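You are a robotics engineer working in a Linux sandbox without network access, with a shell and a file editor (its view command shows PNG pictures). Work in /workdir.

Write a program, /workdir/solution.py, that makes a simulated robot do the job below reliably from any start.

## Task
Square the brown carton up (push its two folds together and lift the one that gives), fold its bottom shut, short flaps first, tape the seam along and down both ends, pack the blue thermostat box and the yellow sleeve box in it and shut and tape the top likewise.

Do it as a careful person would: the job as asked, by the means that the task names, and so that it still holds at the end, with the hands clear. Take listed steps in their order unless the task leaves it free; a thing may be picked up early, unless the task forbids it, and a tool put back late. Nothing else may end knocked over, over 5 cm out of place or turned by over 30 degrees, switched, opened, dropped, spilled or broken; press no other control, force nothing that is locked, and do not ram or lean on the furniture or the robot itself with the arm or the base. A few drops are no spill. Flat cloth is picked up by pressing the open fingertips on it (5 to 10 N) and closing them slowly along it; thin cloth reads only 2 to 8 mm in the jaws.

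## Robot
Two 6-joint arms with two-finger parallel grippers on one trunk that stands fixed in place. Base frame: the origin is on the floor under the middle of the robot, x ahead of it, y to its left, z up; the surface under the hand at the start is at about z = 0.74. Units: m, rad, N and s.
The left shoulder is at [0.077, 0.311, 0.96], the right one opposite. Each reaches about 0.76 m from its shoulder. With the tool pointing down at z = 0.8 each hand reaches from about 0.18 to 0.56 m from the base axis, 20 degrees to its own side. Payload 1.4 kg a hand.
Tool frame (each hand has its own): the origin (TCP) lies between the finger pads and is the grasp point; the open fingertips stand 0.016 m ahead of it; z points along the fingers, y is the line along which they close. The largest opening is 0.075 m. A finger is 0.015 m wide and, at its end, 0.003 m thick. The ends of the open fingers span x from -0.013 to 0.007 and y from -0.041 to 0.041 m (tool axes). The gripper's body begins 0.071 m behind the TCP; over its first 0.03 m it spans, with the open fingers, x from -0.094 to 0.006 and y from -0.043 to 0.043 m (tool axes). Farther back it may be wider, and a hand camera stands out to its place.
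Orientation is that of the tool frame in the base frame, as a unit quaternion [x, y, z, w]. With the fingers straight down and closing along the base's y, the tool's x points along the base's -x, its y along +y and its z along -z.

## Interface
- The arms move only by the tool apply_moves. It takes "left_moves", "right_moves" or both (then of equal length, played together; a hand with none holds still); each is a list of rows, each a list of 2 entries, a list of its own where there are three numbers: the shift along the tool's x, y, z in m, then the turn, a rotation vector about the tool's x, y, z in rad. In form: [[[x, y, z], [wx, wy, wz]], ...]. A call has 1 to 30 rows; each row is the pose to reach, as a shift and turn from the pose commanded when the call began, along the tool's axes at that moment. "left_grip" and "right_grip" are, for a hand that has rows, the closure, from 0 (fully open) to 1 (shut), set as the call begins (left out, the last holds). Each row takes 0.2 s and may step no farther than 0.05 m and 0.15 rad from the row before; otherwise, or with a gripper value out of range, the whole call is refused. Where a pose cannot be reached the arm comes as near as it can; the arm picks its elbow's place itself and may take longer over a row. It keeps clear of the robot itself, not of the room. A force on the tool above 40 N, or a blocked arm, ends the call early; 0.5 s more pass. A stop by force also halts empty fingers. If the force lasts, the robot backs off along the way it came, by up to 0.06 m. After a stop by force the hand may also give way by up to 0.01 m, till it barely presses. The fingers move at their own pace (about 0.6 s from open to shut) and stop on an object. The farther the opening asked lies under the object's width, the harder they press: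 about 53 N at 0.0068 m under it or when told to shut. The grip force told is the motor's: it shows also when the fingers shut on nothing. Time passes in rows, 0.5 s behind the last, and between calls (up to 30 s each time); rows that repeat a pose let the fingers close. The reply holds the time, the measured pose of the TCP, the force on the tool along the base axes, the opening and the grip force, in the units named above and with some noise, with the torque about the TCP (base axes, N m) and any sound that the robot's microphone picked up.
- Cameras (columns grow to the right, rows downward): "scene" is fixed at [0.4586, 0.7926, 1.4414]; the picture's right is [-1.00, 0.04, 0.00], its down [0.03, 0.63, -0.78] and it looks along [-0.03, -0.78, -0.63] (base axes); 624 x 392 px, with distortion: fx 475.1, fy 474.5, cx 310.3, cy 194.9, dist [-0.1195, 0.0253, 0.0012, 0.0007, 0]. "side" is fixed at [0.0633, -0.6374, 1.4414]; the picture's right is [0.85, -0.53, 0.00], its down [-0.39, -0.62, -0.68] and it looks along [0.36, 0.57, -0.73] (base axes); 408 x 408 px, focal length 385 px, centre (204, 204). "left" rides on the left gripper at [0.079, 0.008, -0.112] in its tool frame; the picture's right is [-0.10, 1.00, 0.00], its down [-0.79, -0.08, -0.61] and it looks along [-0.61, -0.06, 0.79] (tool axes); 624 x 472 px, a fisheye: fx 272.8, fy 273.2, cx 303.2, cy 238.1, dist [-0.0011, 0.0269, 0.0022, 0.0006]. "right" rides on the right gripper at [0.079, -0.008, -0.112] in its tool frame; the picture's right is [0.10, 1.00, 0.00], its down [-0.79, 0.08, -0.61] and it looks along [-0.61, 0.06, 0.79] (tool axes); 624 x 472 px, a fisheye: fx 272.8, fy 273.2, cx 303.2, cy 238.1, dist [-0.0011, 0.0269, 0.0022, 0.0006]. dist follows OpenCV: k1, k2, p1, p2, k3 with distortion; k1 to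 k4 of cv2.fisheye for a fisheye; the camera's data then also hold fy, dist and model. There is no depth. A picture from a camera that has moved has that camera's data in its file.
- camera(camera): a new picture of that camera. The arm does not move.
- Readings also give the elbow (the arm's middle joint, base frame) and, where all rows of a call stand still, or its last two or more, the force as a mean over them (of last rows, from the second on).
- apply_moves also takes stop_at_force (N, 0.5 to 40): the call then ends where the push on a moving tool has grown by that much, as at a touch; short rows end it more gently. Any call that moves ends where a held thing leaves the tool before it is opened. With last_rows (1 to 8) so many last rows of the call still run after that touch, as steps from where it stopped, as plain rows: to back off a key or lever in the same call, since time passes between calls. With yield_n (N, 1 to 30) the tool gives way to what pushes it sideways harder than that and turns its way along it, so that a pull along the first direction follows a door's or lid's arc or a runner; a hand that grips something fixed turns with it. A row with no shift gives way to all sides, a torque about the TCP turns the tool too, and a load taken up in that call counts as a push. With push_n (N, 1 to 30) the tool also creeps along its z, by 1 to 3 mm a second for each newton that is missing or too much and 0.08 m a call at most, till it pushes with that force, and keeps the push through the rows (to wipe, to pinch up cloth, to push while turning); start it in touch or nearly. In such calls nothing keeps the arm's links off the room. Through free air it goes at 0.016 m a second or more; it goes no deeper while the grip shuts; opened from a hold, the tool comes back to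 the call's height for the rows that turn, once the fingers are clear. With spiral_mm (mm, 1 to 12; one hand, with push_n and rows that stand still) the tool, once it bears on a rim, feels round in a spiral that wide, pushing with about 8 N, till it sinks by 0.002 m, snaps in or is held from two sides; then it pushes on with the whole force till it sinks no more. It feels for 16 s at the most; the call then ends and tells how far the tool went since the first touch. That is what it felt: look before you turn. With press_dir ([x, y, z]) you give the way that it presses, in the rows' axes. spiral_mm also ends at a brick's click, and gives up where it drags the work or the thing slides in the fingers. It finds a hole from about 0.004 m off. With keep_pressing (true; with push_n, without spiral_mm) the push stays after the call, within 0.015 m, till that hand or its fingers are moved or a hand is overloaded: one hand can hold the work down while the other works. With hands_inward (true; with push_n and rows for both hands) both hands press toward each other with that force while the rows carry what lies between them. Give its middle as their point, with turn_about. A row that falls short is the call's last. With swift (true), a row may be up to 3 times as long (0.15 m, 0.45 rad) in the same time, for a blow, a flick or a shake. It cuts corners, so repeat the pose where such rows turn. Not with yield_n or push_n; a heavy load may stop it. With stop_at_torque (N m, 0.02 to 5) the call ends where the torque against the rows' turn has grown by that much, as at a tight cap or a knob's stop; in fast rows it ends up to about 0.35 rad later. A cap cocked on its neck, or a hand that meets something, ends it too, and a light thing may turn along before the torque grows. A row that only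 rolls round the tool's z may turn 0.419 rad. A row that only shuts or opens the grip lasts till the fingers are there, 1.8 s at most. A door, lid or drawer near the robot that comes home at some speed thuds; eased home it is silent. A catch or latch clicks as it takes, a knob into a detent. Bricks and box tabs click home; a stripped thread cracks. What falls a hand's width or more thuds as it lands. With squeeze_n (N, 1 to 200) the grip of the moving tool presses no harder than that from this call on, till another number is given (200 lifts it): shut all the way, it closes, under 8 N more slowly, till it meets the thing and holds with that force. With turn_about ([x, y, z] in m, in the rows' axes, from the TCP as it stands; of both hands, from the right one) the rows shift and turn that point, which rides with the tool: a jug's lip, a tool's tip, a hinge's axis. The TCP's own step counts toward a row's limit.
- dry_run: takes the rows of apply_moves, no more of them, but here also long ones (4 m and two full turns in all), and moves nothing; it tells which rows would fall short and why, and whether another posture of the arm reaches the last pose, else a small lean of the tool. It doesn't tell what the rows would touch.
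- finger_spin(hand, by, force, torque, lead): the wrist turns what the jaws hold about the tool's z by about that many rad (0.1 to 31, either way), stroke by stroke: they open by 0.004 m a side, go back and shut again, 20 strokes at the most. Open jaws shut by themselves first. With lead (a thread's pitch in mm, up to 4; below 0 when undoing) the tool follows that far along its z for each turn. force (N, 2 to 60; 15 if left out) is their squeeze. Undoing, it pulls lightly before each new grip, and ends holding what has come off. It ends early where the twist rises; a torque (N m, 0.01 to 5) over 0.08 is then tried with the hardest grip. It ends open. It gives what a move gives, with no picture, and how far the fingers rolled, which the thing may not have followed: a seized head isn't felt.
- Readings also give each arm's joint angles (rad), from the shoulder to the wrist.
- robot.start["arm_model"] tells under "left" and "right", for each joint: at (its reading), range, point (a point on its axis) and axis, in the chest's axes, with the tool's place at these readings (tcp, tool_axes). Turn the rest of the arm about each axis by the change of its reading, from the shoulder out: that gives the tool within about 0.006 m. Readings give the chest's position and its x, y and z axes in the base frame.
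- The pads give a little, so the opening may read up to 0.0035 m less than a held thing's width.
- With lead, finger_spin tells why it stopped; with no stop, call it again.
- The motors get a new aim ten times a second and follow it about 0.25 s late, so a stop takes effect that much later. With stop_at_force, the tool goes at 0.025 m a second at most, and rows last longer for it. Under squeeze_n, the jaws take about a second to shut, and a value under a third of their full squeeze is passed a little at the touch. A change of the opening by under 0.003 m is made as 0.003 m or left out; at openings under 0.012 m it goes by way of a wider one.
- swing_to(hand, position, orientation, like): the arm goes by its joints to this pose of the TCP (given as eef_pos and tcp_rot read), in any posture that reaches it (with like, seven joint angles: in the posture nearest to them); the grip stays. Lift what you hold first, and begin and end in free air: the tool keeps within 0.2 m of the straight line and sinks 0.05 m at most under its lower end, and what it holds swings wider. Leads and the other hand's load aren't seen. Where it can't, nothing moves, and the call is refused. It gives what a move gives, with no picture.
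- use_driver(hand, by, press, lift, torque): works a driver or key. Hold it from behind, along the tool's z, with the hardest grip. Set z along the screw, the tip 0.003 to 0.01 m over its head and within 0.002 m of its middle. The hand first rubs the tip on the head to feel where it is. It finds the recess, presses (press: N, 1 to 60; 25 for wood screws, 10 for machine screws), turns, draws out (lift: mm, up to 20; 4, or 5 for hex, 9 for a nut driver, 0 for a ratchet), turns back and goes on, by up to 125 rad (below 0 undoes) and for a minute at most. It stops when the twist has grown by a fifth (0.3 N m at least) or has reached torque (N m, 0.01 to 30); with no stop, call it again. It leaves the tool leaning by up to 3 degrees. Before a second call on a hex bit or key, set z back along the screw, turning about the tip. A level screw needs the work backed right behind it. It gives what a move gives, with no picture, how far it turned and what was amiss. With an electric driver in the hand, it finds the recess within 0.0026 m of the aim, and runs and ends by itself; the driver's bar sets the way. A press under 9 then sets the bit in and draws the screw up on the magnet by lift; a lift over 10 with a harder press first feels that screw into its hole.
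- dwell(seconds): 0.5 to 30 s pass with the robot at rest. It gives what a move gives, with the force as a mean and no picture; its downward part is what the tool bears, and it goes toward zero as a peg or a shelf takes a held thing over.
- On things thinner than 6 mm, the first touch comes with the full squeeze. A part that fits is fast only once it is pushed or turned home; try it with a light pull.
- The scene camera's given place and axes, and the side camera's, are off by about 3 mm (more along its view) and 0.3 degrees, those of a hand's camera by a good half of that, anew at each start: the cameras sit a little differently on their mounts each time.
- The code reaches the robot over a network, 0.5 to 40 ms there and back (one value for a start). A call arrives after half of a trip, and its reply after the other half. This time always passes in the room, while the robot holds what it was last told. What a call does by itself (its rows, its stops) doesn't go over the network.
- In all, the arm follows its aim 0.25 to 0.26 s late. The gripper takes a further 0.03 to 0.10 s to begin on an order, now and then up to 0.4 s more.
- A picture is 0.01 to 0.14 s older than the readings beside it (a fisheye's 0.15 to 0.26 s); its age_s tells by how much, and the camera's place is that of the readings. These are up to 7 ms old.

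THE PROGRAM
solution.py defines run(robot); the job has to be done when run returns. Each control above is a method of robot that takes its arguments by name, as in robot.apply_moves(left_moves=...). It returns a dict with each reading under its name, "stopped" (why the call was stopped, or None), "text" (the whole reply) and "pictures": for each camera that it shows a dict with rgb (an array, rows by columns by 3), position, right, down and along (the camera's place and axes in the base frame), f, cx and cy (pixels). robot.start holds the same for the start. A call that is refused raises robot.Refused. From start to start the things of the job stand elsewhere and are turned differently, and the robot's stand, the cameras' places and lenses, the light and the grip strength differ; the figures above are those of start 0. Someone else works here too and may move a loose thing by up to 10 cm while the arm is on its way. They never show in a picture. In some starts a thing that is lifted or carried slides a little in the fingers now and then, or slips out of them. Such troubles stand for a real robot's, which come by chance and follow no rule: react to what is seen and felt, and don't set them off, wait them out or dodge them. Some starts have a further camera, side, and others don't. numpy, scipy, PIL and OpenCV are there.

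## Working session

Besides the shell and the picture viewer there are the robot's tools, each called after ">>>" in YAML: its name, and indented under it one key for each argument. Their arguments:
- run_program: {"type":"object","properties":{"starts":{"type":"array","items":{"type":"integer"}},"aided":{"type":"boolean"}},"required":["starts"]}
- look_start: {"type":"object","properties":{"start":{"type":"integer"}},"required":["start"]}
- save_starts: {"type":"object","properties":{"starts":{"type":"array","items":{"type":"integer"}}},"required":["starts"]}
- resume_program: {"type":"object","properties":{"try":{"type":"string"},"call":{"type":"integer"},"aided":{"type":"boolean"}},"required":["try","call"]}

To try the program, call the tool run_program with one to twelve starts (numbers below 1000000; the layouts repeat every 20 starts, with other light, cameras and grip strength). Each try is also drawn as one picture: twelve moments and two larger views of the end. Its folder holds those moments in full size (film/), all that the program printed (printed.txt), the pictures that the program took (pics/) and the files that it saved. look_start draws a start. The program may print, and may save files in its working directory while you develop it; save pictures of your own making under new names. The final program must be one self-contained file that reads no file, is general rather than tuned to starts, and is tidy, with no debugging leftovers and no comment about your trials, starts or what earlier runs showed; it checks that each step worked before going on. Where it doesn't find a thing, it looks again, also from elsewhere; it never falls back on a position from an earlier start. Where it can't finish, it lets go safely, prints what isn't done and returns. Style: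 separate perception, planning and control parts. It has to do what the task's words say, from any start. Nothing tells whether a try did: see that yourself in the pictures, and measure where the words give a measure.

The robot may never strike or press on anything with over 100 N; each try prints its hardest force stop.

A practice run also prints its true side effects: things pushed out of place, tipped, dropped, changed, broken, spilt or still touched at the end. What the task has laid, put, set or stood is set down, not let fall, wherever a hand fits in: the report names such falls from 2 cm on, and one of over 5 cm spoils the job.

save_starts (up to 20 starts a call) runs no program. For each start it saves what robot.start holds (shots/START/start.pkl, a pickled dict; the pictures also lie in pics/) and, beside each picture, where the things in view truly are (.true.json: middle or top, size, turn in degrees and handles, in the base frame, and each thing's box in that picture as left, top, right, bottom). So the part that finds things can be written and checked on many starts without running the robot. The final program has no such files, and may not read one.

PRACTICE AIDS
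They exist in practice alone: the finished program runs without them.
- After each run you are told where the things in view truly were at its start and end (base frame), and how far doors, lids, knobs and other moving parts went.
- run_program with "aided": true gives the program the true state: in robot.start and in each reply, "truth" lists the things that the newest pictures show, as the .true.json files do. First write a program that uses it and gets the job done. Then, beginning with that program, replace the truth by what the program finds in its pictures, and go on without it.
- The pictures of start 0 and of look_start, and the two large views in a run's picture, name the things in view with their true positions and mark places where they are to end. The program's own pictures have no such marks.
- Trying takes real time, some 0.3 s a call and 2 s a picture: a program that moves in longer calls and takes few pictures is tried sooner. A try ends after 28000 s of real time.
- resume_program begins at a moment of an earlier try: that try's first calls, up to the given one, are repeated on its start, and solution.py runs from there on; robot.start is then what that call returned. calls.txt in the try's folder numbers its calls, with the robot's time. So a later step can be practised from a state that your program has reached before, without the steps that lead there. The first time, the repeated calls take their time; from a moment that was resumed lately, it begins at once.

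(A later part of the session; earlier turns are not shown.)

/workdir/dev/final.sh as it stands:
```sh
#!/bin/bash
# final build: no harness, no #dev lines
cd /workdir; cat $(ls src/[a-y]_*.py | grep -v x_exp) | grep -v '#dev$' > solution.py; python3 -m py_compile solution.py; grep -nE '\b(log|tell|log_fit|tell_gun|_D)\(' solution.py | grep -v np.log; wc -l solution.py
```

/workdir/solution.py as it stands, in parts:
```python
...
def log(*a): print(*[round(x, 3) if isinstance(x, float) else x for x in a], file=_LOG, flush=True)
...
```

View /workdir/v/a.png

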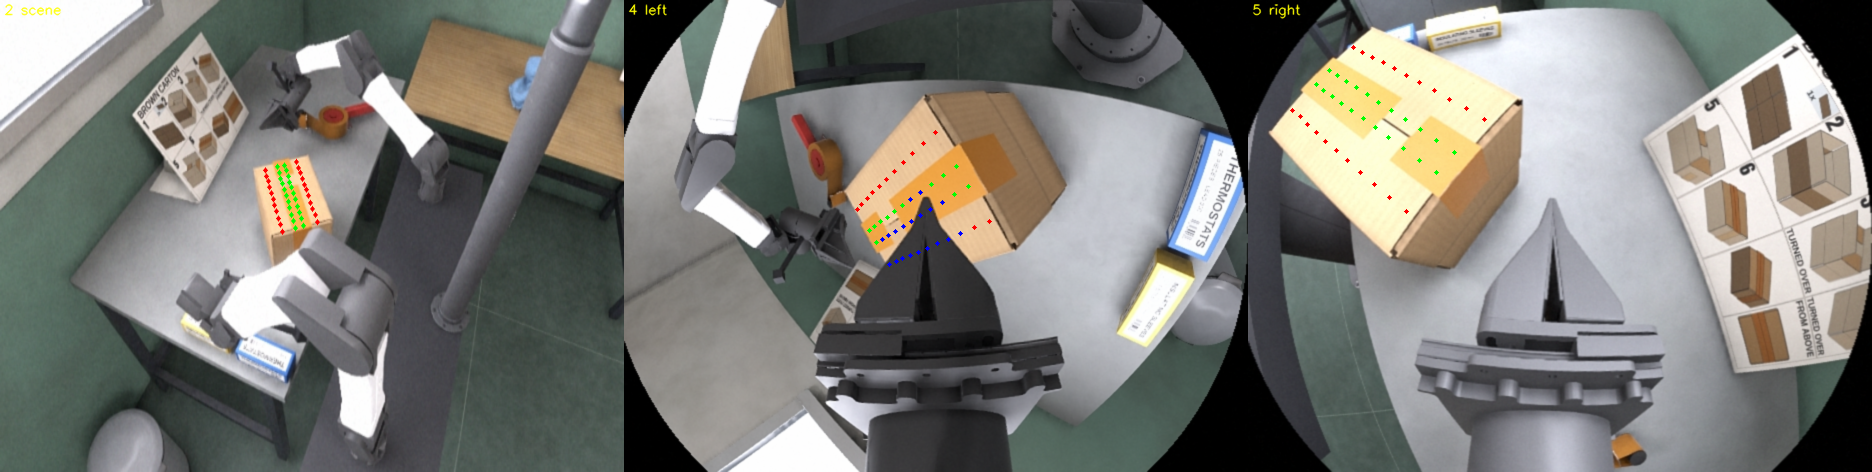

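```bash
cd /workdir && rm -f src/x_exp.py; dev/final.sh; cp solution.py final_135.py; cp -r src src_135; awk 'length>100' solution.py | wc -l; grep -c "#dev\|log(" solution.py; grep -n "log(" solution.py | grep -v "np.log" | head; python3 -m pyflakes solution.py 2>/dev/null | head; diff final_133.py solution.py
```

```text
3051 solution.py
0
2
1044,1045c1044,1045
<     """How much more orange than the card beside it the tape's track looks, at stations along the
<     seam and so far down both ends. It is minus infinity where no picture shows a station."""
---
>     """How much more orange (or on top, more glaring) the tape's track is than the card beside it,
>     at stations along the seam and so far down both ends. Minus infinity where none is in view."""
1055,1056c1055,1059
<         warmth = lookup(smooth(picture.warm, 1.2), picture.project(np.array([tape, card])))
<         best = np.maximum(best, np.where(seen, warmth[0] - warmth[1], -np.inf))
---
>         uv = picture.project(np.array([tape, card]))
>         warmer, lighter = (np.subtract(*lookup(smooth(layer, 1.2), uv))
>                            for layer in (picture.warm, np.log(picture.rgb.mean(axis=-1) + 4)))
>         glare = (lighter - warmer) / 2 * (normals @ Z)
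>         best = np.maximum(best, np.where(seen, np.maximum(warmer, glare), -np.inf))
2763a2767,2771
> # Looks at the tape, in the rim's frame: at what, from where and how far aside it may appear.
> TAPE_VIEWS = [((0, LENGTH / 2, -0.03), (0, 0.4, -0.13), 0.65),
>               ((0, LENGTH / 2, -0.03), (0, 0.22, 0.2), 0.65),
>               ((0, 0.02, 0), (-0.12, 0.12, 0.2), 0.4)]
> 
2812c2820
<     its end, from low down and then, if that leaves a doubt, from above."""
---
>     its half, from one place after another as long as there is a doubt."""
2815c2823
<     for out, up in ((0.4, -0.13), (0.22, 0.2)):
---
>     for *sight_line, aside in TAPE_VIEWS:
2817c2825
<             end, place = carton.rim @ np.array([[0, side * LENGTH / 2, -0.03], [0, side * out, up]])
---
>             target, place = carton.rim @ (np.array(sight_line) * [1, side, 1])
2819c2827
<                 pictures += cell.view(hand, end, place, near=0.14, steepness=15, aside=0.65)
---
>                 pictures += cell.view(hand, target, place, near=0.14, steepness=15, aside=aside)
```

>>> run_program:
  starts: [7010,7011,7012,7013,7014,7015,7016,7017,7018,7019]

```text
start 7010: the program ran to its end; ended at 924 s after 496 calls; force stops 0; side effects: none; picture: runs/135_start7010/film.png
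truly, at the start (base frame, m): brown carton middle [0.343, -0.192, 0.742], turned -74.0 degrees; blue thermostat box middle [0.449, 0.044, 0.76], turned -178.0 degrees; brown carton inside top [0.3, -0.204, 0.818], turned -74.0 degrees; yellow sleeve box middle [0.391, 0.171, 0.76], turned 54.0 degrees; brown carton back wall middle [0.383, -0.337, 0.751], turned to 178.0 degrees (shut 90.0, open 0.0); brown carton back bottom flap middle [0.298, -0.36, 0.751], turned to 0.0 degrees (shut 90.0, open 0.0); brown carton back top flap middle [0.469, -0.313, 0.751], turned to 0.0 degrees (shut 90.0, open 0.0); brown carton front bottom flap middle [0.257, -0.216, 0.742], turned to 0.0 degrees (shut 90.0, open 0.0); brown carton left wall middle [0.335, -0.163, 0.748], turned to 2.0 degrees (shut 90.0, open 0.0); brown carton left bottom flap middle [0.253, -0.186, 0.748], turned to 0.0 degrees (shut 90.0, open 0.0); brown carton front top flap middle [0.428, -0.168, 0.742], turned to 0.0 degrees (shut 90.0, open 0.0); brown carton left top flap middle [0.417, -0.14, 0.748], turned to 0.0 degrees (shut 90.0, open 0.0); red tape gun middle [0.386, -0.523, 0.769], turned 19.0 degrees; leaflet middle [0.71, -0.196, 0.873], turned -93.0 degrees
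truly, at the end (base frame, m): brown carton middle [0.445, -0.063, 0.792], turned -55.0 degrees; red tape gun middle [0.385, -0.523, 0.769], turned 18.0 degrees; brown carton right top flap middle [0.422, -0.164, 0.839], turned to 90.0 degrees (shut 90.0, open 0.0); brown carton back wall middle [0.32, -0.152, 0.792], turned to 90.4 degrees (shut 90.0, open 0.0); brown carton back top flap middle [0.351, -0.13, 0.843], turned to 90.3 degrees (shut 90.0, open 0.0); brown carton right wall middle [0.444, -0.195, 0.792], turned to 89.6 degrees (shut 90.0, open 0.0); brown carton back bottom flap middle [0.351, -0.13, 0.742], turned to 90.0 degrees (shut 90.0, open 0.0); brown carton front top flap middle [0.414, -0.085, 0.843], turned to 90.3 degrees (shut 90.0, open 0.0)
truly, parts that move: brown carton back wall turns from 90 (shut) to 0 (open) degrees: 178 at the start, 48.5 to 178 on the way, 90.4 at the end; brown carton back bottom flap turns from 90 (shut) to 0 (open) degrees: 0 at the start, -22 to 90.3 on the way, 90 at the end; brown carton back top flap turns from 90 (shut) to 0 (open) degrees: 0 at the start, 0 to 90.3 on the way, 90.3 at the end; brown carton front bottom flap turns from 90 (shut) to 0 (open) degrees: 0 at the start, -1.5 to 90.3 on the way, 90 at the end; brown carton left wall turns from 90 (shut) to 0 (open) degrees: 2 at the start, 2 to 131.5 on the way, 89.6 at the end; brown carton left bottom flap turns from 90 (shut) to 0 (open) degrees: 0 at the start, 0 to 102.2 on the way, 89.7 at the end; brown carton front top flap turns from 90 (shut) to 0 (open) degrees: 0 at the start, -26.6 to 90.3 on the way, 90.3 at the end; brown carton left top flap turns from 90 (shut) to 0 (open) degrees: 0 at the start, 0 to 97.6 on the way, 90 at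 the end
Trying again: a move stopped: stopped in row 5 (left hand): the held thing left the tool; the commanded pose is now the measured one.
Trying again: the blue thermostat box is not between the fingers.
Trying again: the arms have no room to take the blue thermostat box.

start 7011: the program ran to its end; ended at 801 s after 408 calls; force stops 0; side effects: none; picture: runs/135_start7011/film.png
truly, at the start (base frame, m): brown carton middle [0.465, -0.143, 0.742], turned -101.0 degrees; blue thermostat box middle [0.558, 0.046, 0.76], turned -148.0 degrees; brown carton inside top [0.422, -0.134, 0.818], turned -101.0 degrees; yellow sleeve box middle [0.498, 0.218, 0.76], turned 41.0 degrees; red tape gun middle [0.434, -0.591, 0.769], turned 10.0 degrees; brown carton right bottom flap middle [0.348, -0.303, 0.744], turned to -0.0 degrees (shut 90.0, open 0.0); brown carton back bottom flap middle [0.35, -0.273, 0.751], turned to 0.0 degrees (shut 90.0, open 0.0); brown carton right wall middle [0.431, -0.32, 0.744], turned to 2.0 degrees (shut 90.0, open 0.0); brown carton back wall middle [0.437, -0.29, 0.751], turned to 178.0 degrees (shut 90.0, open 0.0); brown carton back top flap middle [0.524, -0.307, 0.751], turned to 0.0 degrees (shut 90.0, open 0.0)
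truly, at the end (base frame, m): brown carton middle [0.448, -0.061, 0.792], turned -57.0 degrees; red tape gun middle [0.432, -0.596, 0.769], turned 11.0 degrees; brown carton right top flap middle [0.42, -0.161, 0.839], turned to 90.0 degrees (shut 90.0, open 0.0); brown carton right wall middle [0.441, -0.193, 0.792], turned to 89.6 degrees (shut 90.0, open 0.0); brown carton back top flap middle [0.351, -0.124, 0.843], turned to 90.3 degrees (shut 90.0, open 0.0); brown carton back wall middle [0.319, -0.145, 0.792], turned to 90.4 degrees (shut 90.0, open 0.0); brown carton back bottom flap middle [0.351, -0.124, 0.742], turned to 90.0 degrees (shut 90.0, open 0.0); brown carton front top flap middle [0.415, -0.081, 0.843], turned to 90.3 degrees (shut 90.0, open 0.0)
truly, parts that move: brown carton right bottom flap turns from 90 (shut) to 0 (open) degrees: -0 at the start, -0 to 99.1 on the way, 89.7 at the end; brown carton back bottom flap turns from 90 (shut) to 0 (open) degrees: 0 at the start, -24.1 to 90.3 on the way, 90 at the end; brown carton right wall turns from 90 (shut) to 0 (open) degrees: 2 at the start, 2 to 133 on the way, 89.6 at the end; brown carton back wall turns from 90 (shut) to 0 (open) degrees: 178 at the start, 47 to 178 on the way, 90.4 at the end; brown carton back top flap turns from 90 (shut) to 0 (open) degrees: 0 at the start, 0 to 90.3 on the way, 90.3 at the end; brown carton front bottom flap turns from 90 (shut) to 0 (open) degrees: 0 at the start, 0 to 90.3 on the way, 90 at the end; brown carton left wall turns from 90 (shut) to 0 (open) degrees: 2 at the start, 2 to 133 on the way, 89.6 at the end; brown carton left bottom flap turns from 90 (shut) to 0 (open) degrees: 0 at the start, 0 to 103.1 on the way, 89.7 at the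 end

start 7012: the program ran to its end; ended at 843 s after 421 calls; force stops 0; side effects: none; picture: runs/135_start7012/film.png
truly, at the start (base frame, m): brown carton middle [0.345, -0.226, 0.742], turned -102.0 degrees; blue thermostat box middle [0.278, 0.025, 0.76], turned 143.0 degrees; brown carton inside top [0.301, -0.217, 0.818], turned -102.0 degrees; yellow sleeve box middle [0.502, 0.158, 0.76], turned -85.0 degrees; brown carton back wall middle [0.315, -0.373, 0.751], turned to 178.0 degrees (shut 90.0, open 0.0); brown carton back top flap middle [0.402, -0.391, 0.751], turned to 0.0 degrees (shut 90.0, open 0.0); brown carton back bottom flap middle [0.228, -0.355, 0.751], turned to 0.0 degrees (shut 90.0, open 0.0); brown carton left wall middle [0.351, -0.196, 0.748], turned to 2.0 degrees (shut 90.0, open 0.0); brown carton front top flap middle [0.432, -0.244, 0.742], turned to 0.0 degrees (shut 90.0, open 0.0); brown carton left top flap middle [0.434, -0.213, 0.748], turned to 0.0 degrees (shut 90.0, open 0.0); brown carton front bottom flap middle [0.258, -0.208, 0.742], turned to 0.0 degrees (shut 90.0, open 0.0); brown carton left bottom flap middle [0.268, -0.179, 0.748], turned to 0.0 degrees (shut 90.0, open 0.0); leaflet middle [0.602, -0.258, 0.873], turned -105.0 degrees; red tape gun middle [0.454, -0.584, 0.769], turned -5.0 degrees
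truly, at the end (base frame, m): brown carton middle [0.453, -0.06, 0.792], turned -57.0 degrees; red tape gun middle [0.452, -0.588, 0.769], turned -4.0 degrees; brown carton right top flap middle [0.426, -0.16, 0.839], turned to 90.0 degrees (shut 90.0, open 0.0); brown carton back wall middle [0.324, -0.145, 0.792], turned to 90.4 degrees (shut 90.0, open 0.0); brown carton back top flap middle [0.356, -0.124, 0.843], turned to 90.3 degrees (shut 90.0, open 0.0); brown carton right wall middle [0.447, -0.192, 0.792], turned to 89.6 degrees (shut 90.0, open 0.0); leaflet middle [0.603, -0.259, 0.873], turned -106.0 degrees; brown carton back bottom flap middle [0.356, -0.124, 0.742], turned to 90.0 degrees (shut 90.0, open 0.0); brown carton front top flap middle [0.421, -0.081, 0.843], turned to 90.3 degrees (shut 90.0, open 0.0)
truly, parts that move: brown carton back wall turns from 90 (shut) to 0 (open) degrees: 178 at the start, 49.3 to 178 on the way, 90.4 at the end; brown carton back top flap turns from 90 (shut) to 0 (open) degrees: 0 at the start, 0 to 90.3 on the way, 90.3 at the end; brown carton back bottom flap turns from 90 (shut) to 0 (open) degrees: 0 at the start, -35 to 90.3 on the way, 90 at the end; brown carton left wall turns from 90 (shut) to 0 (open) degrees: 2 at the start, 2 to 130.7 on the way, 89.6 at the end; brown carton front top flap turns from 90 (shut) to 0 (open) degrees: 0 at the start, -23.8 to 90.3 on the way, 90.3 at the end; brown carton left top flap turns from 90 (shut) to 0 (open) degrees: 0 at the start, -0.4 to 98 on the way, 90 at the end; brown carton front bottom flap turns from 90 (shut) to 0 (open) degrees: 0 at the start, -1.5 to 90.3 on the way, 90 at the end; brown carton left bottom flap turns from 90 (shut) to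 0 (open) degrees: 0 at the start, 0 to 100.5 on the way, 89.7 at the end

start 7013: the program ran to its end; ended at 803 s after 417 calls; force stops 0; side effects: none; picture: runs/135_start7013/film.png
truly, at the start (base frame, m): brown carton middle [0.288, -0.223, 0.742], turned -65.0 degrees; blue thermostat box middle [0.458, -0.011, 0.76], turned -38.0 degrees; brown carton inside top [0.248, -0.242, 0.818], turned -65.0 degrees; yellow sleeve box middle [0.304, 0.138, 0.76], turned -156.0 degrees; brown carton left wall middle [0.275, -0.195, 0.748], turned to 2.0 degrees (shut 90.0, open 0.0); brown carton left bottom flap middle [0.199, -0.232, 0.748], turned to 0.0 degrees (shut 90.0, open 0.0); brown carton front bottom flap middle [0.208, -0.261, 0.742], turned to 0.0 degrees (shut 90.0, open 0.0); brown carton back wall middle [0.353, -0.358, 0.751], turned to 178.0 degrees (shut 90.0, open 0.0); brown carton left top flap middle [0.352, -0.159, 0.748], turned to 0.0 degrees (shut 90.0, open 0.0); brown carton front top flap middle [0.369, -0.184, 0.742], turned to 0.0 degrees (shut 90.0, open 0.0); brown carton back bottom flap middle [0.273, -0.396, 0.751], turned to 0.0 degrees (shut 90.0, open 0.0); brown carton back top flap middle [0.433, -0.32, 0.751], turned to 0.0 degrees (shut 90.0, open 0.0); leaflet middle [0.685, -0.221, 0.873], turned -91.0 degrees; red tape gun middle [0.463, -0.631, 0.769], turned 15.0 degrees
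truly, at the end (base frame, m): brown carton middle [0.451, -0.058, 0.792], turned -54.0 degrees; red tape gun middle [0.463, -0.631, 0.769], turned 15.0 degrees; brown carton right top flap middle [0.43, -0.159, 0.839], turned to 90.0 degrees (shut 90.0, open 0.0); brown carton back wall middle [0.328, -0.15, 0.792], turned to 90.4 degrees (shut 90.0, open 0.0); brown carton back top flap middle [0.359, -0.127, 0.843], turned to 90.3 degrees (shut 90.0, open 0.0); brown carton right wall middle [0.453, -0.19, 0.792], turned to 89.6 degrees (shut 90.0, open 0.0); brown carton back bottom flap middle [0.359, -0.127, 0.742], turned to 90.0 degrees (shut 90.0, open 0.0); brown carton front top flap middle [0.42, -0.081, 0.843], turned to 90.3 degrees (shut 90.0, open 0.0)
truly, parts that move: brown carton left wall turns from 90 (shut) to 0 (open) degrees: 2 at the start, 2 to 131.9 on the way, 89.6 at the end; brown carton left bottom flap turns from 90 (shut) to 0 (open) degrees: 0 at the start, 0 to 103.2 on the way, 89.7 at the end; brown carton front bottom flap turns from 90 (shut) to 0 (open) degrees: 0 at the start, -1.5 to 90.3 on the way, 90 at the end; brown carton back wall turns from 90 (shut) to 0 (open) degrees: 178 at the start, 48.1 to 178 on the way, 90.4 at the end; brown carton left top flap turns from 90 (shut) to 0 (open) degrees: 0 at the start, 0 to 98.1 on the way, 90 at the end; brown carton front top flap turns from 90 (shut) to 0 (open) degrees: 0 at the start, -18.7 to 90.3 on the way, 90.3 at the end; brown carton back bottom flap turns from 90 (shut) to 0 (open) degrees: 0 at the start, -22.4 to 90.3 on the way, 90 at the end; brown carton back top flap turns from 90 (shut) to 0 (open) degrees: 0 at the start, -0.2 to 90.3 on the way, 90.3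 at the end

start 7014: the program ran to its end; ended at 876 s after 453 calls; force stops 0; side effects: none; picture: runs/135_start7014/film.png
truly, at the start (base frame, m): brown carton middle [0.445, -0.255, 0.742], turned -90.0 degrees; blue thermostat box middle [0.468, -0.081, 0.76], turned -20.0 degrees; brown carton inside top [0.4, -0.255, 0.818], turned -90.0 degrees; yellow sleeve box middle [0.517, 0.081, 0.76], turned -88.0 degrees; brown carton front bottom flap middle [0.356, -0.255, 0.742], turned to 0.0 degrees (shut 90.0, open 0.0); brown carton back bottom flap middle [0.356, -0.405, 0.751], turned to 0.0 degrees (shut 90.0, open 0.0); brown carton left bottom flap middle [0.36, -0.225, 0.748], turned to 0.0 degrees (shut 90.0, open 0.0); brown carton right bottom flap middle [0.36, -0.435, 0.744], turned to -0.0 degrees (shut 90.0, open 0.0); brown carton back wall middle [0.445, -0.405, 0.751], turned to 178.0 degrees (shut 90.0, open 0.0); brown carton left wall middle [0.445, -0.225, 0.748], turned to 2.0 degrees (shut 90.0, open 0.0); brown carton right wall middle [0.445, -0.435, 0.744], turned to 2.0 degrees (shut 90.0, open 0.0); brown carton left top flap middle [0.53, -0.225, 0.748], turned to 0.0 degrees (shut 90.0, open 0.0); brown carton front top flap middle [0.534, -0.255, 0.742], turned to 0.0 degrees (shut 90.0, open 0.0); brown carton back top flap middle [0.534, -0.405, 0.751], turned to 0.0 degrees (shut 90.0, open 0.0); brown carton right top flap middle [0.53, -0.435, 0.744], turned to -0.0 degrees (shut 90.0, open 0.0)
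truly, at the end (base frame, m): brown carton middle [0.463, -0.058, 0.792], turned -57.0 degrees; red tape gun middle [0.472, -0.685, 0.769], turned 4.0 degrees; brown carton right top flap middle [0.437, -0.158, 0.839], turned to 90.0 degrees (shut 90.0, open 0.0); brown carton back wall middle [0.335, -0.143, 0.792], turned to 90.4 degrees (shut 90.0, open 0.0); brown carton back top flap middle [0.367, -0.122, 0.843], turned to 90.3 degrees (shut 90.0, open 0.0); brown carton right wall middle [0.458, -0.19, 0.792], turned to 89.6 degrees (shut 90.0, open 0.0); brown carton back bottom flap middle [0.367, -0.122, 0.742], turned to 90.0 degrees (shut 90.0, open 0.0)
truly, parts that move: brown carton front bottom flap turns from 90 (shut) to 0 (open) degrees: 0 at the start, 0 to 90.3 on the way, 90 at the end; brown carton back bottom flap turns from 90 (shut) to 0 (open) degrees: 0 at the start, -22.7 to 90.3 on the way, 90 at the end; brown carton left bottom flap turns from 90 (shut) to 0 (open) degrees: 0 at the start, 0 to 103.9 on the way, 89.7 at the end; brown carton right bottom flap turns from 90 (shut) to 0 (open) degrees: -0 at the start, -0 to 100.3 on the way, 89.7 at the end; brown carton back wall turns from 90 (shut) to 0 (open) degrees: 178 at the start, 47.6 to 178 on the way, 90.4 at the end; brown carton left wall turns from 90 (shut) to 0 (open) degrees: 2 at the start, 2 to 132.4 on the way, 89.6 at the end; brown carton right wall turns from 90 (shut) to 0 (open) degrees: 2 at the start, 2 to 132.4 on the way, 89.6 at the end; brown carton left top flap turns from 90 (shut) to 0 (open) degrees: 0 at the start, 0 to 98.3 on the way, 90 at the end
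Trying again: a move stopped: stopped in row 5 (left hand): the force on the tool changed by as much as was asked; the commanded pose now lies on the row's line, as far along as the tool got.
Trying again: the arms have no room to take the blue thermostat box.

start 7015: the program ran to its end; ended at 981 s after 509 calls; force stops 0; side effects: none; picture: runs/135_start7015/film.png
truly, at the start (base frame, m): brown carton middle [0.47, -0.241, 0.742], turned -89.0 degrees; blue thermostat box middle [0.514, -0.06, 0.76], turned 163.0 degrees; brown carton inside top [0.425, -0.242, 0.818], turned -89.0 degrees; yellow sleeve box middle [0.422, 0.086, 0.76], turned -17.0 degrees; brown carton left bottom flap middle [0.384, -0.212, 0.748], turned to 0.0 degrees (shut 90.0, open 0.0); brown carton front bottom flap middle [0.381, -0.242, 0.742], turned to 0.0 degrees (shut 90.0, open 0.0); brown carton left wall middle [0.469, -0.211, 0.748], turned to 2.0 degrees (shut 90.0, open 0.0); brown carton back bottom flap middle [0.383, -0.392, 0.751], turned to 0.0 degrees (shut 90.0, open 0.0); brown carton back wall middle [0.472, -0.391, 0.751], turned to 178.0 degrees (shut 90.0, open 0.0); brown carton left top flap middle [0.554, -0.209, 0.748], turned to 0.0 degrees (shut 90.0, open 0.0); brown carton front top flap middle [0.559, -0.239, 0.742], turned to 0.0 degrees (shut 90.0, open 0.0); brown carton back top flap middle [0.561, -0.389, 0.751], turned to 0.0 degrees (shut 90.0, open 0.0); leaflet middle [0.72, -0.27, 0.873], turned -94.0 degrees; red tape gun middle [0.46, -0.589, 0.769], turned -2.0 degrees
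truly, at the end (base frame, m): brown carton middle [0.443, -0.065, 0.792], turned -51.0 degrees; red tape gun middle [0.461, -0.589, 0.769], turned -2.0 degrees; brown carton back wall middle [0.325, -0.163, 0.792], turned to 90.4 degrees (shut 90.0, open 0.0); brown carton back top flap middle [0.354, -0.139, 0.843], turned to 90.3 degrees (shut 90.0, open 0.0); brown carton right top flap middle [0.427, -0.168, 0.839], turned to 90.0 degrees (shut 90.0, open 0.0); brown carton right wall middle [0.451, -0.197, 0.792], turned to 89.6 degrees (shut 90.0, open 0.0); brown carton back bottom flap middle [0.354, -0.139, 0.742], turned to 90.0 degrees (shut 90.0, open 0.0); brown carton front top flap middle [0.414, -0.09, 0.843], turned to 90.3 degrees (shut 90.0, open 0.0); brown carton left top flap middle [0.341, -0.061, 0.839], turned to 90.0 degrees (shut 90.0, open 0.0)
truly, parts that move: brown carton left bottom flap turns from 90 (shut) to 0 (open) degrees: 0 at the start, 0 to 104.3 on the way, 89.7 at the end; brown carton front bottom flap turns from 90 (shut) to 0 (open) degrees: 0 at the start, 0 to 90.3 on the way, 90 at the end; brown carton left wall turns from 90 (shut) to 0 (open) degrees: 2 at the start, 2 to 133.7 on the way, 89.6 at the end; brown carton back bottom flap turns from 90 (shut) to 0 (open) degrees: 0 at the start, -23.6 to 90.3 on the way, 90 at the end; brown carton back wall turns from 90 (shut) to 0 (open) degrees: 178 at the start, 46.3 to 178 on the way, 90.4 at the end; brown carton left top flap turns from 90 (shut) to 0 (open) degrees: 0 at the start, 0 to 98.1 on the way, 90 at the end; brown carton front top flap turns from 90 (shut) to 0 (open) degrees: 0 at the start, -15.6 to 90.3 on the way, 90.3 at the end; brown carton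 back top flap turns from 90 (shut) to 0 (open) degrees: 0 at the start, 0 to 90.3 on the way, 90.3 at the end
Trying again: a move stopped: stopped in row 8 (left hand): the held thing left the tool; the commanded pose is now the measured one.
Trying again: the tape does not stick all along.

start 7016: the program ran to its end; ended at 817 s after 418 calls; force stops 0; side effects: none; picture: runs/135_start7016/film.png
truly, at the start (base frame, m): brown carton middle [0.423, -0.257, 0.742], turned -121.0 degrees; blue thermostat box middle [0.394, -0.022, 0.76], turned 124.0 degrees; brown carton inside top [0.385, -0.233, 0.818], turned -121.0 degrees; yellow sleeve box middle [0.606, 0.042, 0.76], turned -168.0 degrees; brown carton back bottom flap middle [0.27, -0.339, 0.751], turned to 0.0 degrees (shut 90.0, open 0.0); brown carton front bottom flap middle [0.347, -0.21, 0.742], turned to 0.0 degrees (shut 90.0, open 0.0); brown carton left bottom flap middle [0.366, -0.187, 0.748], turned to 0.0 degrees (shut 90.0, open 0.0); brown carton right bottom flap middle [0.257, -0.366, 0.744], turned to -0.0 degrees (shut 90.0, open 0.0); brown carton back wall middle [0.346, -0.385, 0.751], turned to 178.0 degrees (shut 90.0, open 0.0); brown carton left wall middle [0.439, -0.231, 0.748], turned to 2.0 degrees (shut 90.0, open 0.0); brown carton right wall middle [0.33, -0.411, 0.744], turned to 2.0 degrees (shut 90.0, open 0.0); brown carton back top flap middle [0.421, -0.431, 0.751], turned to 0.0 degrees (shut 90.0, open 0.0); brown carton left top flap middle [0.512, -0.275, 0.748], turned to 0.0 degrees (shut 90.0, open 0.0); brown carton front top flap middle [0.499, -0.303, 0.742], turned to 0.0 degrees (shut 90.0, open 0.0)
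truly, at the end (base frame, m): brown carton middle [0.449, -0.059, 0.792], turned -56.0 degrees; brown carton right top flap middle [0.424, -0.159, 0.839], turned to 90.0 degrees (shut 90.0, open 0.0); brown carton back wall middle [0.322, -0.146, 0.792], turned to 90.5 degrees (shut 90.0, open 0.0); brown carton back top flap middle [0.354, -0.124, 0.843], turned to 90.3 degrees (shut 90.0, open 0.0); brown carton right wall middle [0.445, -0.191, 0.792], turned to 89.5 degrees (shut 90.0, open 0.0); red tape gun middle [0.47, -0.7, 0.769], turned -5.0 degrees; brown carton back bottom flap middle [0.354, -0.124, 0.742], turned to 90.0 degrees (shut 90.0, open 0.0); brown carton front top flap middle [0.417, -0.08, 0.843], turned to 90.3 degrees (shut 90.0, open 0.0)
truly, parts that move: brown carton back bottom flap turns from 90 (shut) to 0 (open) degrees: 0 at the start, -23.5 to 90.3 on the way, 90 at the end; brown carton front bottom flap turns from 90 (shut) to 0 (open) degrees: 0 at the start, -1 to 90.3 on the way, 90 at the end; brown carton left bottom flap turns from 90 (shut) to 0 (open) degrees: 0 at the start, 0 to 103.3 on the way, 89.7 at the end; brown carton right bottom flap turns from 90 (shut) to 0 (open) degrees: -0 at the start, -0 to 99.1 on the way, 89.7 at the end; brown carton back wall turns from 90 (shut) to 0 (open) degrees: 178 at the start, 47.3 to 178 on the way, 90.5 at the end; brown carton left wall turns from 90 (shut) to 0 (open) degrees: 2 at the start, 2 to 132.7 on the way, 89.5 at the end; brown carton right wall turns from 90 (shut) to 0 (open) degrees: 2 at the start, 2 to 132.7 on the way, 89.5 at the end; brown carton back top flap turns from 90 (shut) to 0 (open) degrees: 0 at the start, 0 to 90.3 on the way, 90.3 at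 the end

start 7017: the program ran to its end; ended at 1031 s after 546 calls; force stops 0; side effects: none; picture: runs/135_start7017/film.png
truly, at the start (base frame, m): brown carton middle [0.445, -0.255, 0.742], turned -90.0 degrees; blue thermostat box middle [0.609, -0.119, 0.76], turned -86.0 degrees; brown carton inside top [0.4, -0.255, 0.818], turned -90.0 degrees; yellow sleeve box middle [0.482, 0.125, 0.76], turned -111.0 degrees; brown carton left bottom flap middle [0.36, -0.225, 0.748], turned to 0.0 degrees (shut 90.0, open 0.0); brown carton front bottom flap middle [0.356, -0.255, 0.742], turned to 0.0 degrees (shut 90.0, open 0.0); brown carton left wall middle [0.445, -0.225, 0.748], turned to 2.0 degrees (shut 90.0, open 0.0); brown carton back bottom flap middle [0.356, -0.405, 0.751], turned to 0.0 degrees (shut 90.0, open 0.0); brown carton right bottom flap middle [0.36, -0.435, 0.744], turned to -0.0 degrees (shut 90.0, open 0.0); brown carton back wall middle [0.445, -0.405, 0.751], turned to 178.0 degrees (shut 90.0, open 0.0); brown carton left top flap middle [0.53, -0.225, 0.748], turned to 0.0 degrees (shut 90.0, open 0.0); brown carton front top flap middle [0.534, -0.255, 0.742], turned to 0.0 degrees (shut 90.0, open 0.0); brown carton right wall middle [0.445, -0.435, 0.744], turned to 2.0 degrees (shut 90.0, open 0.0); brown carton back top flap middle [0.534, -0.405, 0.751], turned to 0.0 degrees (shut 90.0, open 0.0); brown carton right top flap middle [0.53, -0.435, 0.744], turned to -0.0 degrees (shut 90.0, open 0.0)
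truly, at the end (base frame, m): brown carton middle [0.455, -0.057, 0.792], turned -53.0 degrees; brown carton back wall middle [0.333, -0.15, 0.792], turned to 90.4 degrees (shut 90.0, open 0.0); brown carton right top flap middle [0.435, -0.159, 0.839], turned to 90.0 degrees (shut 90.0, open 0.0); brown carton back top flap middle [0.364, -0.127, 0.843], turned to 90.3 degrees (shut 90.0, open 0.0); red tape gun middle [0.485, -0.693, 0.769], turned 11.0 degrees; brown carton right wall middle [0.458, -0.189, 0.792], turned to 89.6 degrees (shut 90.0, open 0.0); brown carton back bottom flap middle [0.364, -0.127, 0.742], turned to 90.0 degrees (shut 90.0, open 0.0); brown carton front top flap middle [0.425, -0.08, 0.843], turned to 90.3 degrees (shut 90.0, open 0.0)
truly, parts that move: brown carton left bottom flap turns from 90 (shut) to 0 (open) degrees: 0 at the start, 0 to 104.3 on the way, 89.7 at the end; brown carton front bottom flap turns from 90 (shut) to 0 (open) degrees: 0 at the start, 0 to 90.3 on the way, 90 at the end; brown carton left wall turns from 90 (shut) to 0 (open) degrees: 2 at the start, 2 to 133 on the way, 89.6 at the end; brown carton back bottom flap turns from 90 (shut) to 0 (open) degrees: 0 at the start, -22.4 to 90.3 on the way, 90 at the end; brown carton right bottom flap turns from 90 (shut) to 0 (open) degrees: -0 at the start, -0 to 97.8 on the way, 89.7 at the end; brown carton back wall turns from 90 (shut) to 0 (open) degrees: 178 at the start, 47 to 178 on the way, 90.4 at the end; brown carton left top flap turns from 90 (shut) to 0 (open) degrees: 0 at the start, 0 to 98 on the way, 90 at the end; brown carton front top flap turns from 90 (shut) to 0 (open) degrees: 0 at the start, -16.8 to 90.3 on the way, 90.3 at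 the end
Trying again: the yellow sleeve box is not between the fingers.
Trying again: the arms have no room to move the yellow sleeve box.
Trying again: the arms have no room to move the blue thermostat box.
Trying again: a move stopped: stopped in row 6 (right hand): the held thing left the tool; the commanded pose is now the measured one.

start 7018: the program ran to its end; ended at 767 s after 387 calls; force stops 0; side effects: none; picture: runs/135_start7018/film.png
truly, at the start (base frame, m): brown carton middle [0.295, -0.155, 0.742], turned -90.0 degrees; blue thermostat box middle [0.447, 0.05, 0.76], turned -2.0 degrees; brown carton inside top [0.25, -0.155, 0.818], turned -90.0 degrees; yellow sleeve box middle [0.309, 0.179, 0.76], turned -102.0 degrees; brown carton left top flap middle [0.38, -0.125, 0.748], turned to 0.0 degrees (shut 90.0, open 0.0); brown carton front top flap middle [0.384, -0.155, 0.742], turned to 0.0 degrees (shut 90.0, open 0.0); brown carton left wall middle [0.295, -0.125, 0.748], turned to 2.0 degrees (shut 90.0, open 0.0); brown carton back top flap middle [0.384, -0.305, 0.751], turned to 0.0 degrees (shut 90.0, open 0.0); brown carton back wall middle [0.295, -0.305, 0.751], turned to 178.0 degrees (shut 90.0, open 0.0); brown carton left bottom flap middle [0.21, -0.125, 0.748], turned to 0.0 degrees (shut 90.0, open 0.0); brown carton front bottom flap middle [0.206, -0.155, 0.742], turned to 0.0 degrees (shut 90.0, open 0.0); brown carton right top flap middle [0.38, -0.335, 0.744], turned to -0.0 degrees (shut 90.0, open 0.0); brown carton right wall middle [0.295, -0.335, 0.744], turned to 2.0 degrees (shut 90.0, open 0.0); brown carton back bottom flap middle [0.206, -0.305, 0.751], turned to 0.0 degrees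 (shut 90.0, open 0.0); brown carton right bottom flap middle [0.21, -0.335, 0.744], turned to -0.0 degrees (shut 90.0, open 0.0); leaflet middle [0.669, -0.25, 0.873], turned -90.0 degrees
truly, at the end (base frame, m): brown carton middle [0.461, -0.08, 0.792], turned -60.0 degrees; red tape gun middle [0.331, -0.591, 0.769], turned 10.0 degrees; brown carton right top flap middle [0.429, -0.178, 0.839], turned to 90.0 degrees (shut 90.0, open 0.0); brown carton right wall middle [0.449, -0.211, 0.792], turned to 89.6 degrees (shut 90.0, open 0.0); brown carton back top flap middle [0.362, -0.139, 0.843], turned to 90.3 degrees (shut 90.0, open 0.0); brown carton back wall middle [0.329, -0.158, 0.792], turned to 90.4 degrees (shut 90.0, open 0.0); brown carton front top flap middle [0.428, -0.099, 0.843], turned to 90.3 degrees (shut 90.0, open 0.0); brown carton left top flap middle [0.36, -0.06, 0.839], turned to 90.0 degrees (shut 90.0, open 0.0)
truly, parts that move: brown carton left top flap turns from 90 (shut) to 0 (open) degrees: 0 at the start, -0.1 to 98 on the way, 90 at the end; brown carton front top flap turns from 90 (shut) to 0 (open) degrees: 0 at the start, -0.4 to 90.3 on the way, 90.3 at the end; brown carton left wall turns from 90 (shut) to 0 (open) degrees: 2 at the start, 2 to 131.8 on the way, 89.6 at the end; brown carton back top flap turns from 90 (shut) to 0 (open) degrees: 0 at the start, -0.1 to 90.3 on the way, 90.3 at the end; brown carton back wall turns from 90 (shut) to 0 (open) degrees: 178 at the start, 48.2 to 178 on the way, 90.4 at the end; brown carton left bottom flap turns from 90 (shut) to 0 (open) degrees: 0 at the start, 0 to 102.8 on the way, 89.7 at the end; brown carton front bottom flap turns from 90 (shut) to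 0 (open) degrees: 0 at the start, -1.5 to 90.3 on the way, 90 at the end; brown carton right top flap turns from 90 (shut) to 0 (open) degrees: -0 at the start, -0 to 96.5 on the way, 90 at the end

start 7019: the program ran to its end; ended at 802 s after 418 calls; force stops 0; side effects: none; picture: runs/135_start7019/film.png
truly, at the start (base frame, m): brown carton middle [0.4, -0.152, 0.742], turned -87.0 degrees; blue thermostat box middle [0.406, 0.105, 0.76], turned -89.0 degrees; brown carton inside top [0.356, -0.154, 0.818], turned -87.0 degrees; yellow sleeve box middle [0.52, 0.207, 0.76], turned -124.0 degrees; brown carton left bottom flap middle [0.314, -0.127, 0.748], turned to 0.0 degrees (shut 90.0, open 0.0); brown carton front bottom flap middle [0.312, -0.157, 0.742], turned to 0.0 degrees (shut 90.0, open 0.0); brown carton left wall middle [0.399, -0.122, 0.748], turned to 2.0 degrees (shut 90.0, open 0.0); brown carton back bottom flap middle [0.32, -0.306, 0.751], turned to 0.0 degrees (shut 90.0, open 0.0); brown carton left top flap middle [0.484, -0.118, 0.748], turned to 0.0 degrees (shut 90.0, open 0.0); brown carton front top flap middle [0.489, -0.147, 0.742], turned to 0.0 degrees (shut 90.0, open 0.0); brown carton back wall middle [0.408, -0.302, 0.751], turned to 178.0 degrees (shut 90.0, open 0.0); brown carton right bottom flap middle [0.325, -0.336, 0.744], turned to -0.0 degrees (shut 90.0, open 0.0); brown carton right wall middle [0.41, -0.332, 0.744], turned to 2.0 degrees (shut 90.0, open 0.0); brown carton back top flap middle [0.497, -0.297, 0.751], turned to 0.0 degrees (shut 90.0, open 0.0); brown carton right top flap middle [0.495, -0.327, 0.744], turned to -0.0 degrees (shut 90.0, open 0.0)
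truly, at the end (base frame, m): brown carton middle [0.445, -0.053, 0.792], turned -53.0 degrees; red tape gun middle [0.513, -0.575, 0.769], turned 17.0 degrees; brown carton right top flap middle [0.424, -0.154, 0.839], turned to 89.9 degrees (shut 90.0, open 0.0); brown carton back wall middle [0.322, -0.145, 0.792], turned to 90.4 degrees (shut 90.0, open 0.0); brown carton back top flap middle [0.353, -0.123, 0.843], turned to 90.2 degrees (shut 90.0, open 0.0); brown carton right wall middle [0.447, -0.185, 0.792], turned to 89.6 degrees (shut 90.0, open 0.0); brown carton back bottom flap middle [0.353, -0.123, 0.742], turned to 90.0 degrees (shut 90.0, open 0.0)
truly, parts that move: brown carton left bottom flap turns from 90 (shut) to 0 (open) degrees: 0 at the start, 0 to 103.1 on the way, 89.7 at the end; brown carton front bottom flap turns from 90 (shut) to 0 (open) degrees: 0 at the start, -1.5 to 90.3 on the way, 90 at the end; brown carton left wall turns from 90 (shut) to 0 (open) degrees: 2 at the start, 2 to 132.8 on the way, 89.6 at the end; brown carton back bottom flap turns from 90 (shut) to 0 (open) degrees: 0 at the start, -21 to 90.3 on the way, 90 at the end; brown carton left top flap turns from 90 (shut) to 0 (open) degrees: 0 at the start, 0 to 98.1 on the way, 89.9 at the end; brown carton front top flap turns from 90 (shut) to 0 (open) degrees: 0 at the start, -19.5 to 90.2 on the way, 90.2 at the end; brown carton back wall turns from 90 (shut) to 0 (open) degrees: 178 at the start, 47.2 to 178 on the way, 90.4 at the end; brown carton right bottom flap turns from 90 (shut) to 0 (open) degrees: -0 at the start, -0 to 97.5 on the way, 89.7 at the end
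```

```bash
cd /workdir && cat dev/tp | head -30; dev/tp 135_start7015 135_start7016 135_start7017 135_start7018 135_start7019
```

```text
#!/usr/bin/env python3
# tp RUNDIR... -> v/a.png : the pictures of the tape checks, one row per try
import sys, glob, os, cv2, numpy as np
rows = []
def crop(f, w=230, h=190, scene=False):
    im = cv2.imread(f); b, g, r = np.log(np.moveaxis(cv2.GaussianBlur(im, (0, 0), 1).astype(float), -1, 0) + 4)
    warm = r - b; warm -= np.median(warm); green = g - (r + b) / 2; green -= np.median(green)
    m = ((warm > .27) & (np.abs(green - .045) < .14)).astype(np.uint8)
    if scene: m[:60] = 0; m[:, :150] = 0; m[:, 480:] = 0
    m = cv2.morphologyEx(m, cv2.MORPH_OPEN, np.ones((9, 9)))
    n, lab, st, cen = cv2.connectedComponentsWithStats(m)
    if n < 2: return cv2.resize(im, (w, h))
    k = 1 + np.argmax(st[1:, 4] / (1 + (np.linalg.norm(cen[1:] - [im.shape[1] / 2, im.shape[0] * .38], axis=1) / 90) ** 2)); x, y, W, H = st[k, :4]
    s = max(W / w, H / h) * 1.15
    return cv2.warpAffine(im, np.array([[1 / s, 0, w / 2 - (x + W / 2) / s], [0, 1 / s, h / 2 - (y + H / 2) / s]]), (w, h), flags=cv2.INTER_CUBIC)
for d in sys.argv[1:]:
    d = d if os.path.isdir(d) else '/workdir/runs/' + d
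    P = sorted((int(os.path.basename(f).split('_')[0]), os.path.basename(f).split('_')[1][:-4], f) for f in glob.glob(d + '/pics/*.png'))
    hits = [(a, b, c) for a, b, c in zip(P, P[1:], P[2:]) if (a[1], b[1], c[1]) == ('left', 'right', 'scene') and 1 < b[0] - a[0] < 6 and c[0] == b[0] + 1 and a[0] > 120]
    print(d, [h[0][0] for h in hits])
    groups = []
    for h in hits:
        if not groups or h[0][0] - groups[-1][0][0] > 14: groups.append(h)
    if len(groups) > 2: k = int(np.argmax(np.diff([g[0][0] for g in groups]))); groups = [groups[k], groups[-1]]
    ims = [crop(p[2], scene=p[1] == 'scene') for h in groups for p in h]
    ims += [np.zeros((190, 230, 3), np.uint8)] * (6 - len(ims))
    row = np.hstack(ims); cv2.putText(row, d.split('start')[-1], (3, 16), 0, .55, (0, 0, 255), 2); rows.append(row)
cv2.imwrite('/workdir/v/a.png', np.vstack(rows))
/workdir/runs/135_start7015 [276, 430, 436, 442, 456, 462, 468, 520]
/workdir/runs/135_start7016 [265, 271, 424, 430]
/workdir/runs/135_start7017 [334, 340, 478, 484, 490, 551, 557]
/workdir/runs/135_start7018 [255, 408]
/workdir/runs/135_start7019 [264, 423, 429]
```

View /workdir/v/a.png

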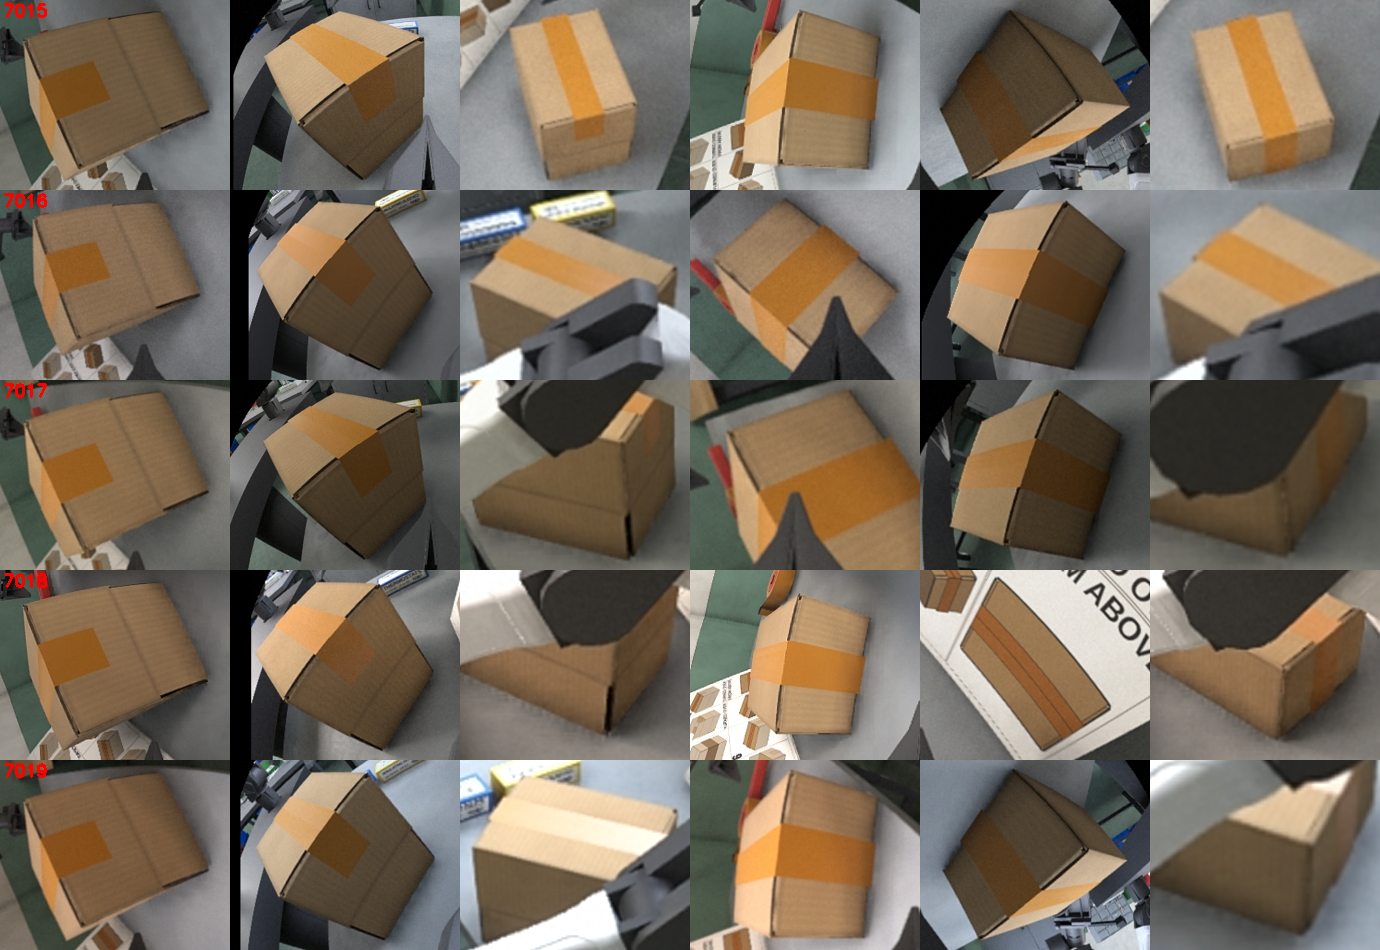

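```bash
cd /workdir && python3 - <<'EOF'
import glob,cv2,numpy as np,os
def P(run,a,b,cams):
    F=sorted((int(os.path.basename(f).split('_')[0]),f) for f in glob.glob(f'runs/{run}/pics/*.png'))
    return [f for k,f in F if a<=k<=b and any(c in f.split('/')[-1] for c in cams)]
F=P('135_start7015',430,441,['left','right'])+P('135_start7015',430,435,['scene'])+P('135_start7018',409,413,['right'])
print(F)
ims=[cv2.putText(cv2.resize(cv2.imread(f),(520,393)),f.split('start')[1].replace('/pics',''),(3,16),0,.55,(0,255,255),2) for f in F[:6]]
cv2.imwrite('v/a.png',np.vstack([np.hstack(ims[:3]),np.hstack(ims[3:6])]))
EOF
```

```text
['runs/135_start7015/pics/430_left.png', 'runs/135_start7015/pics/432_right.png', 'runs/135_start7015/pics/436_left.png', 'runs/135_start7015/pics/438_right.png', 'runs/135_start7015/pics/433_scene.png', 'runs/135_start7018/pics/410_right.png']
```

View /workdir/v/a.png

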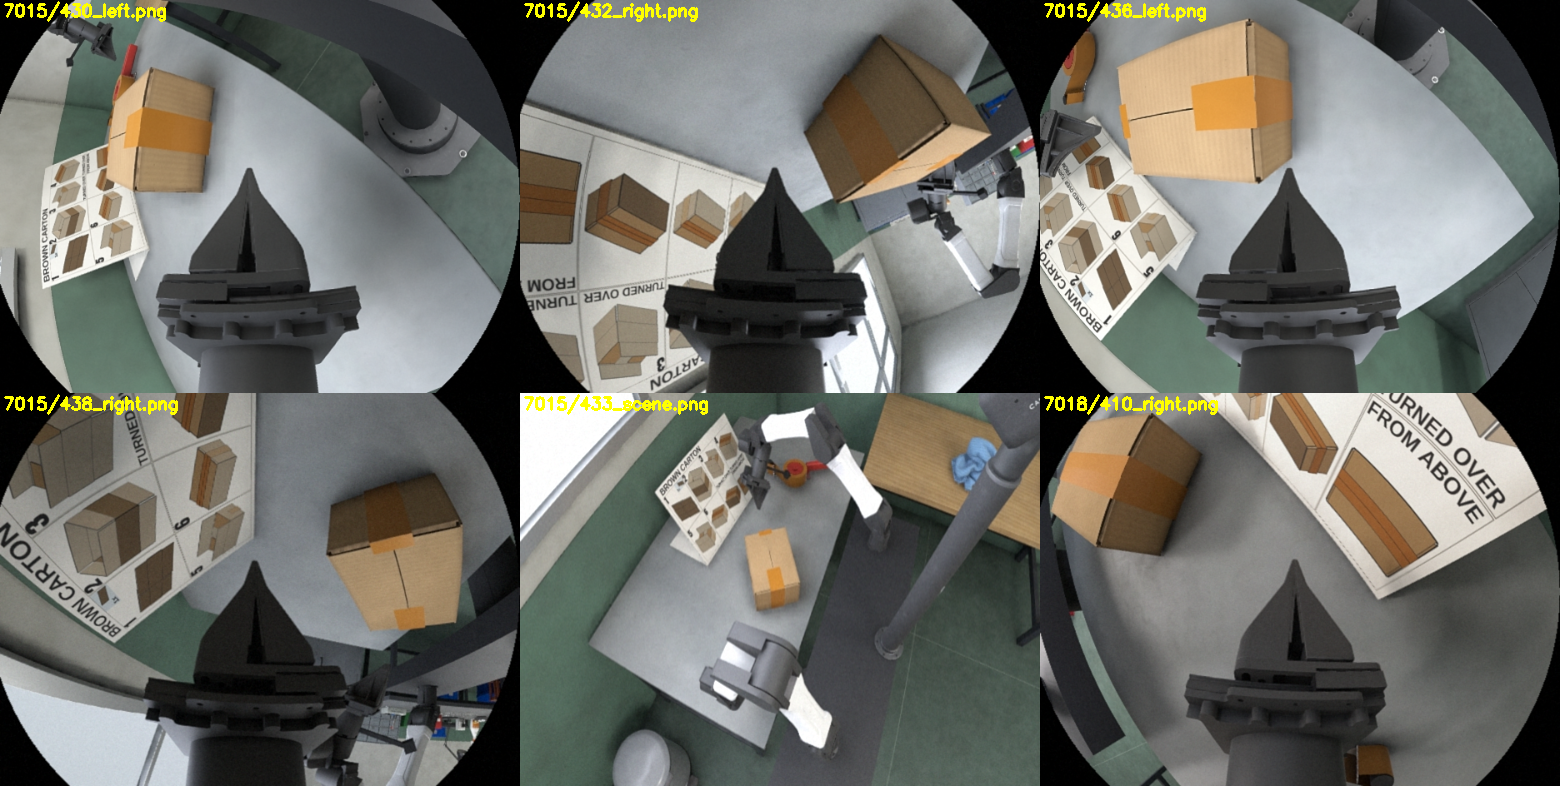

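```bash
cd /workdir && dev/tp 135_start7010 135_start7011 135_start7012 135_start7013 135_start7014 && cp v/a.png v/b.png && head -3 dev/ins && dev/ins $(for s in 7010 7011 7012 7013 7014 7015 7016 7017 7018 7019; do echo 135_start$s; done) >/dev/null && cp v/a.png v/c.png && head -3 dev/ends
```

```text
/workdir/runs/135_start7010 [279, 504]
/workdir/runs/135_start7011 [263, 418]
/workdir/runs/135_start7012 [276, 430]
/workdir/runs/135_start7013 [273, 426]
/workdir/runs/135_start7014 [263, 462]
#!/usr/bin/env python3
# ins RUNDIR... -> v/a.png : the left hand's looks into the carton after each box was set down
import sys, glob, os, json, cv2, numpy as np
#!/usr/bin/env python3
# ends RUNDIR... -> v/a.png : last film frame of each try
import sys, glob, cv2, numpy as np
```

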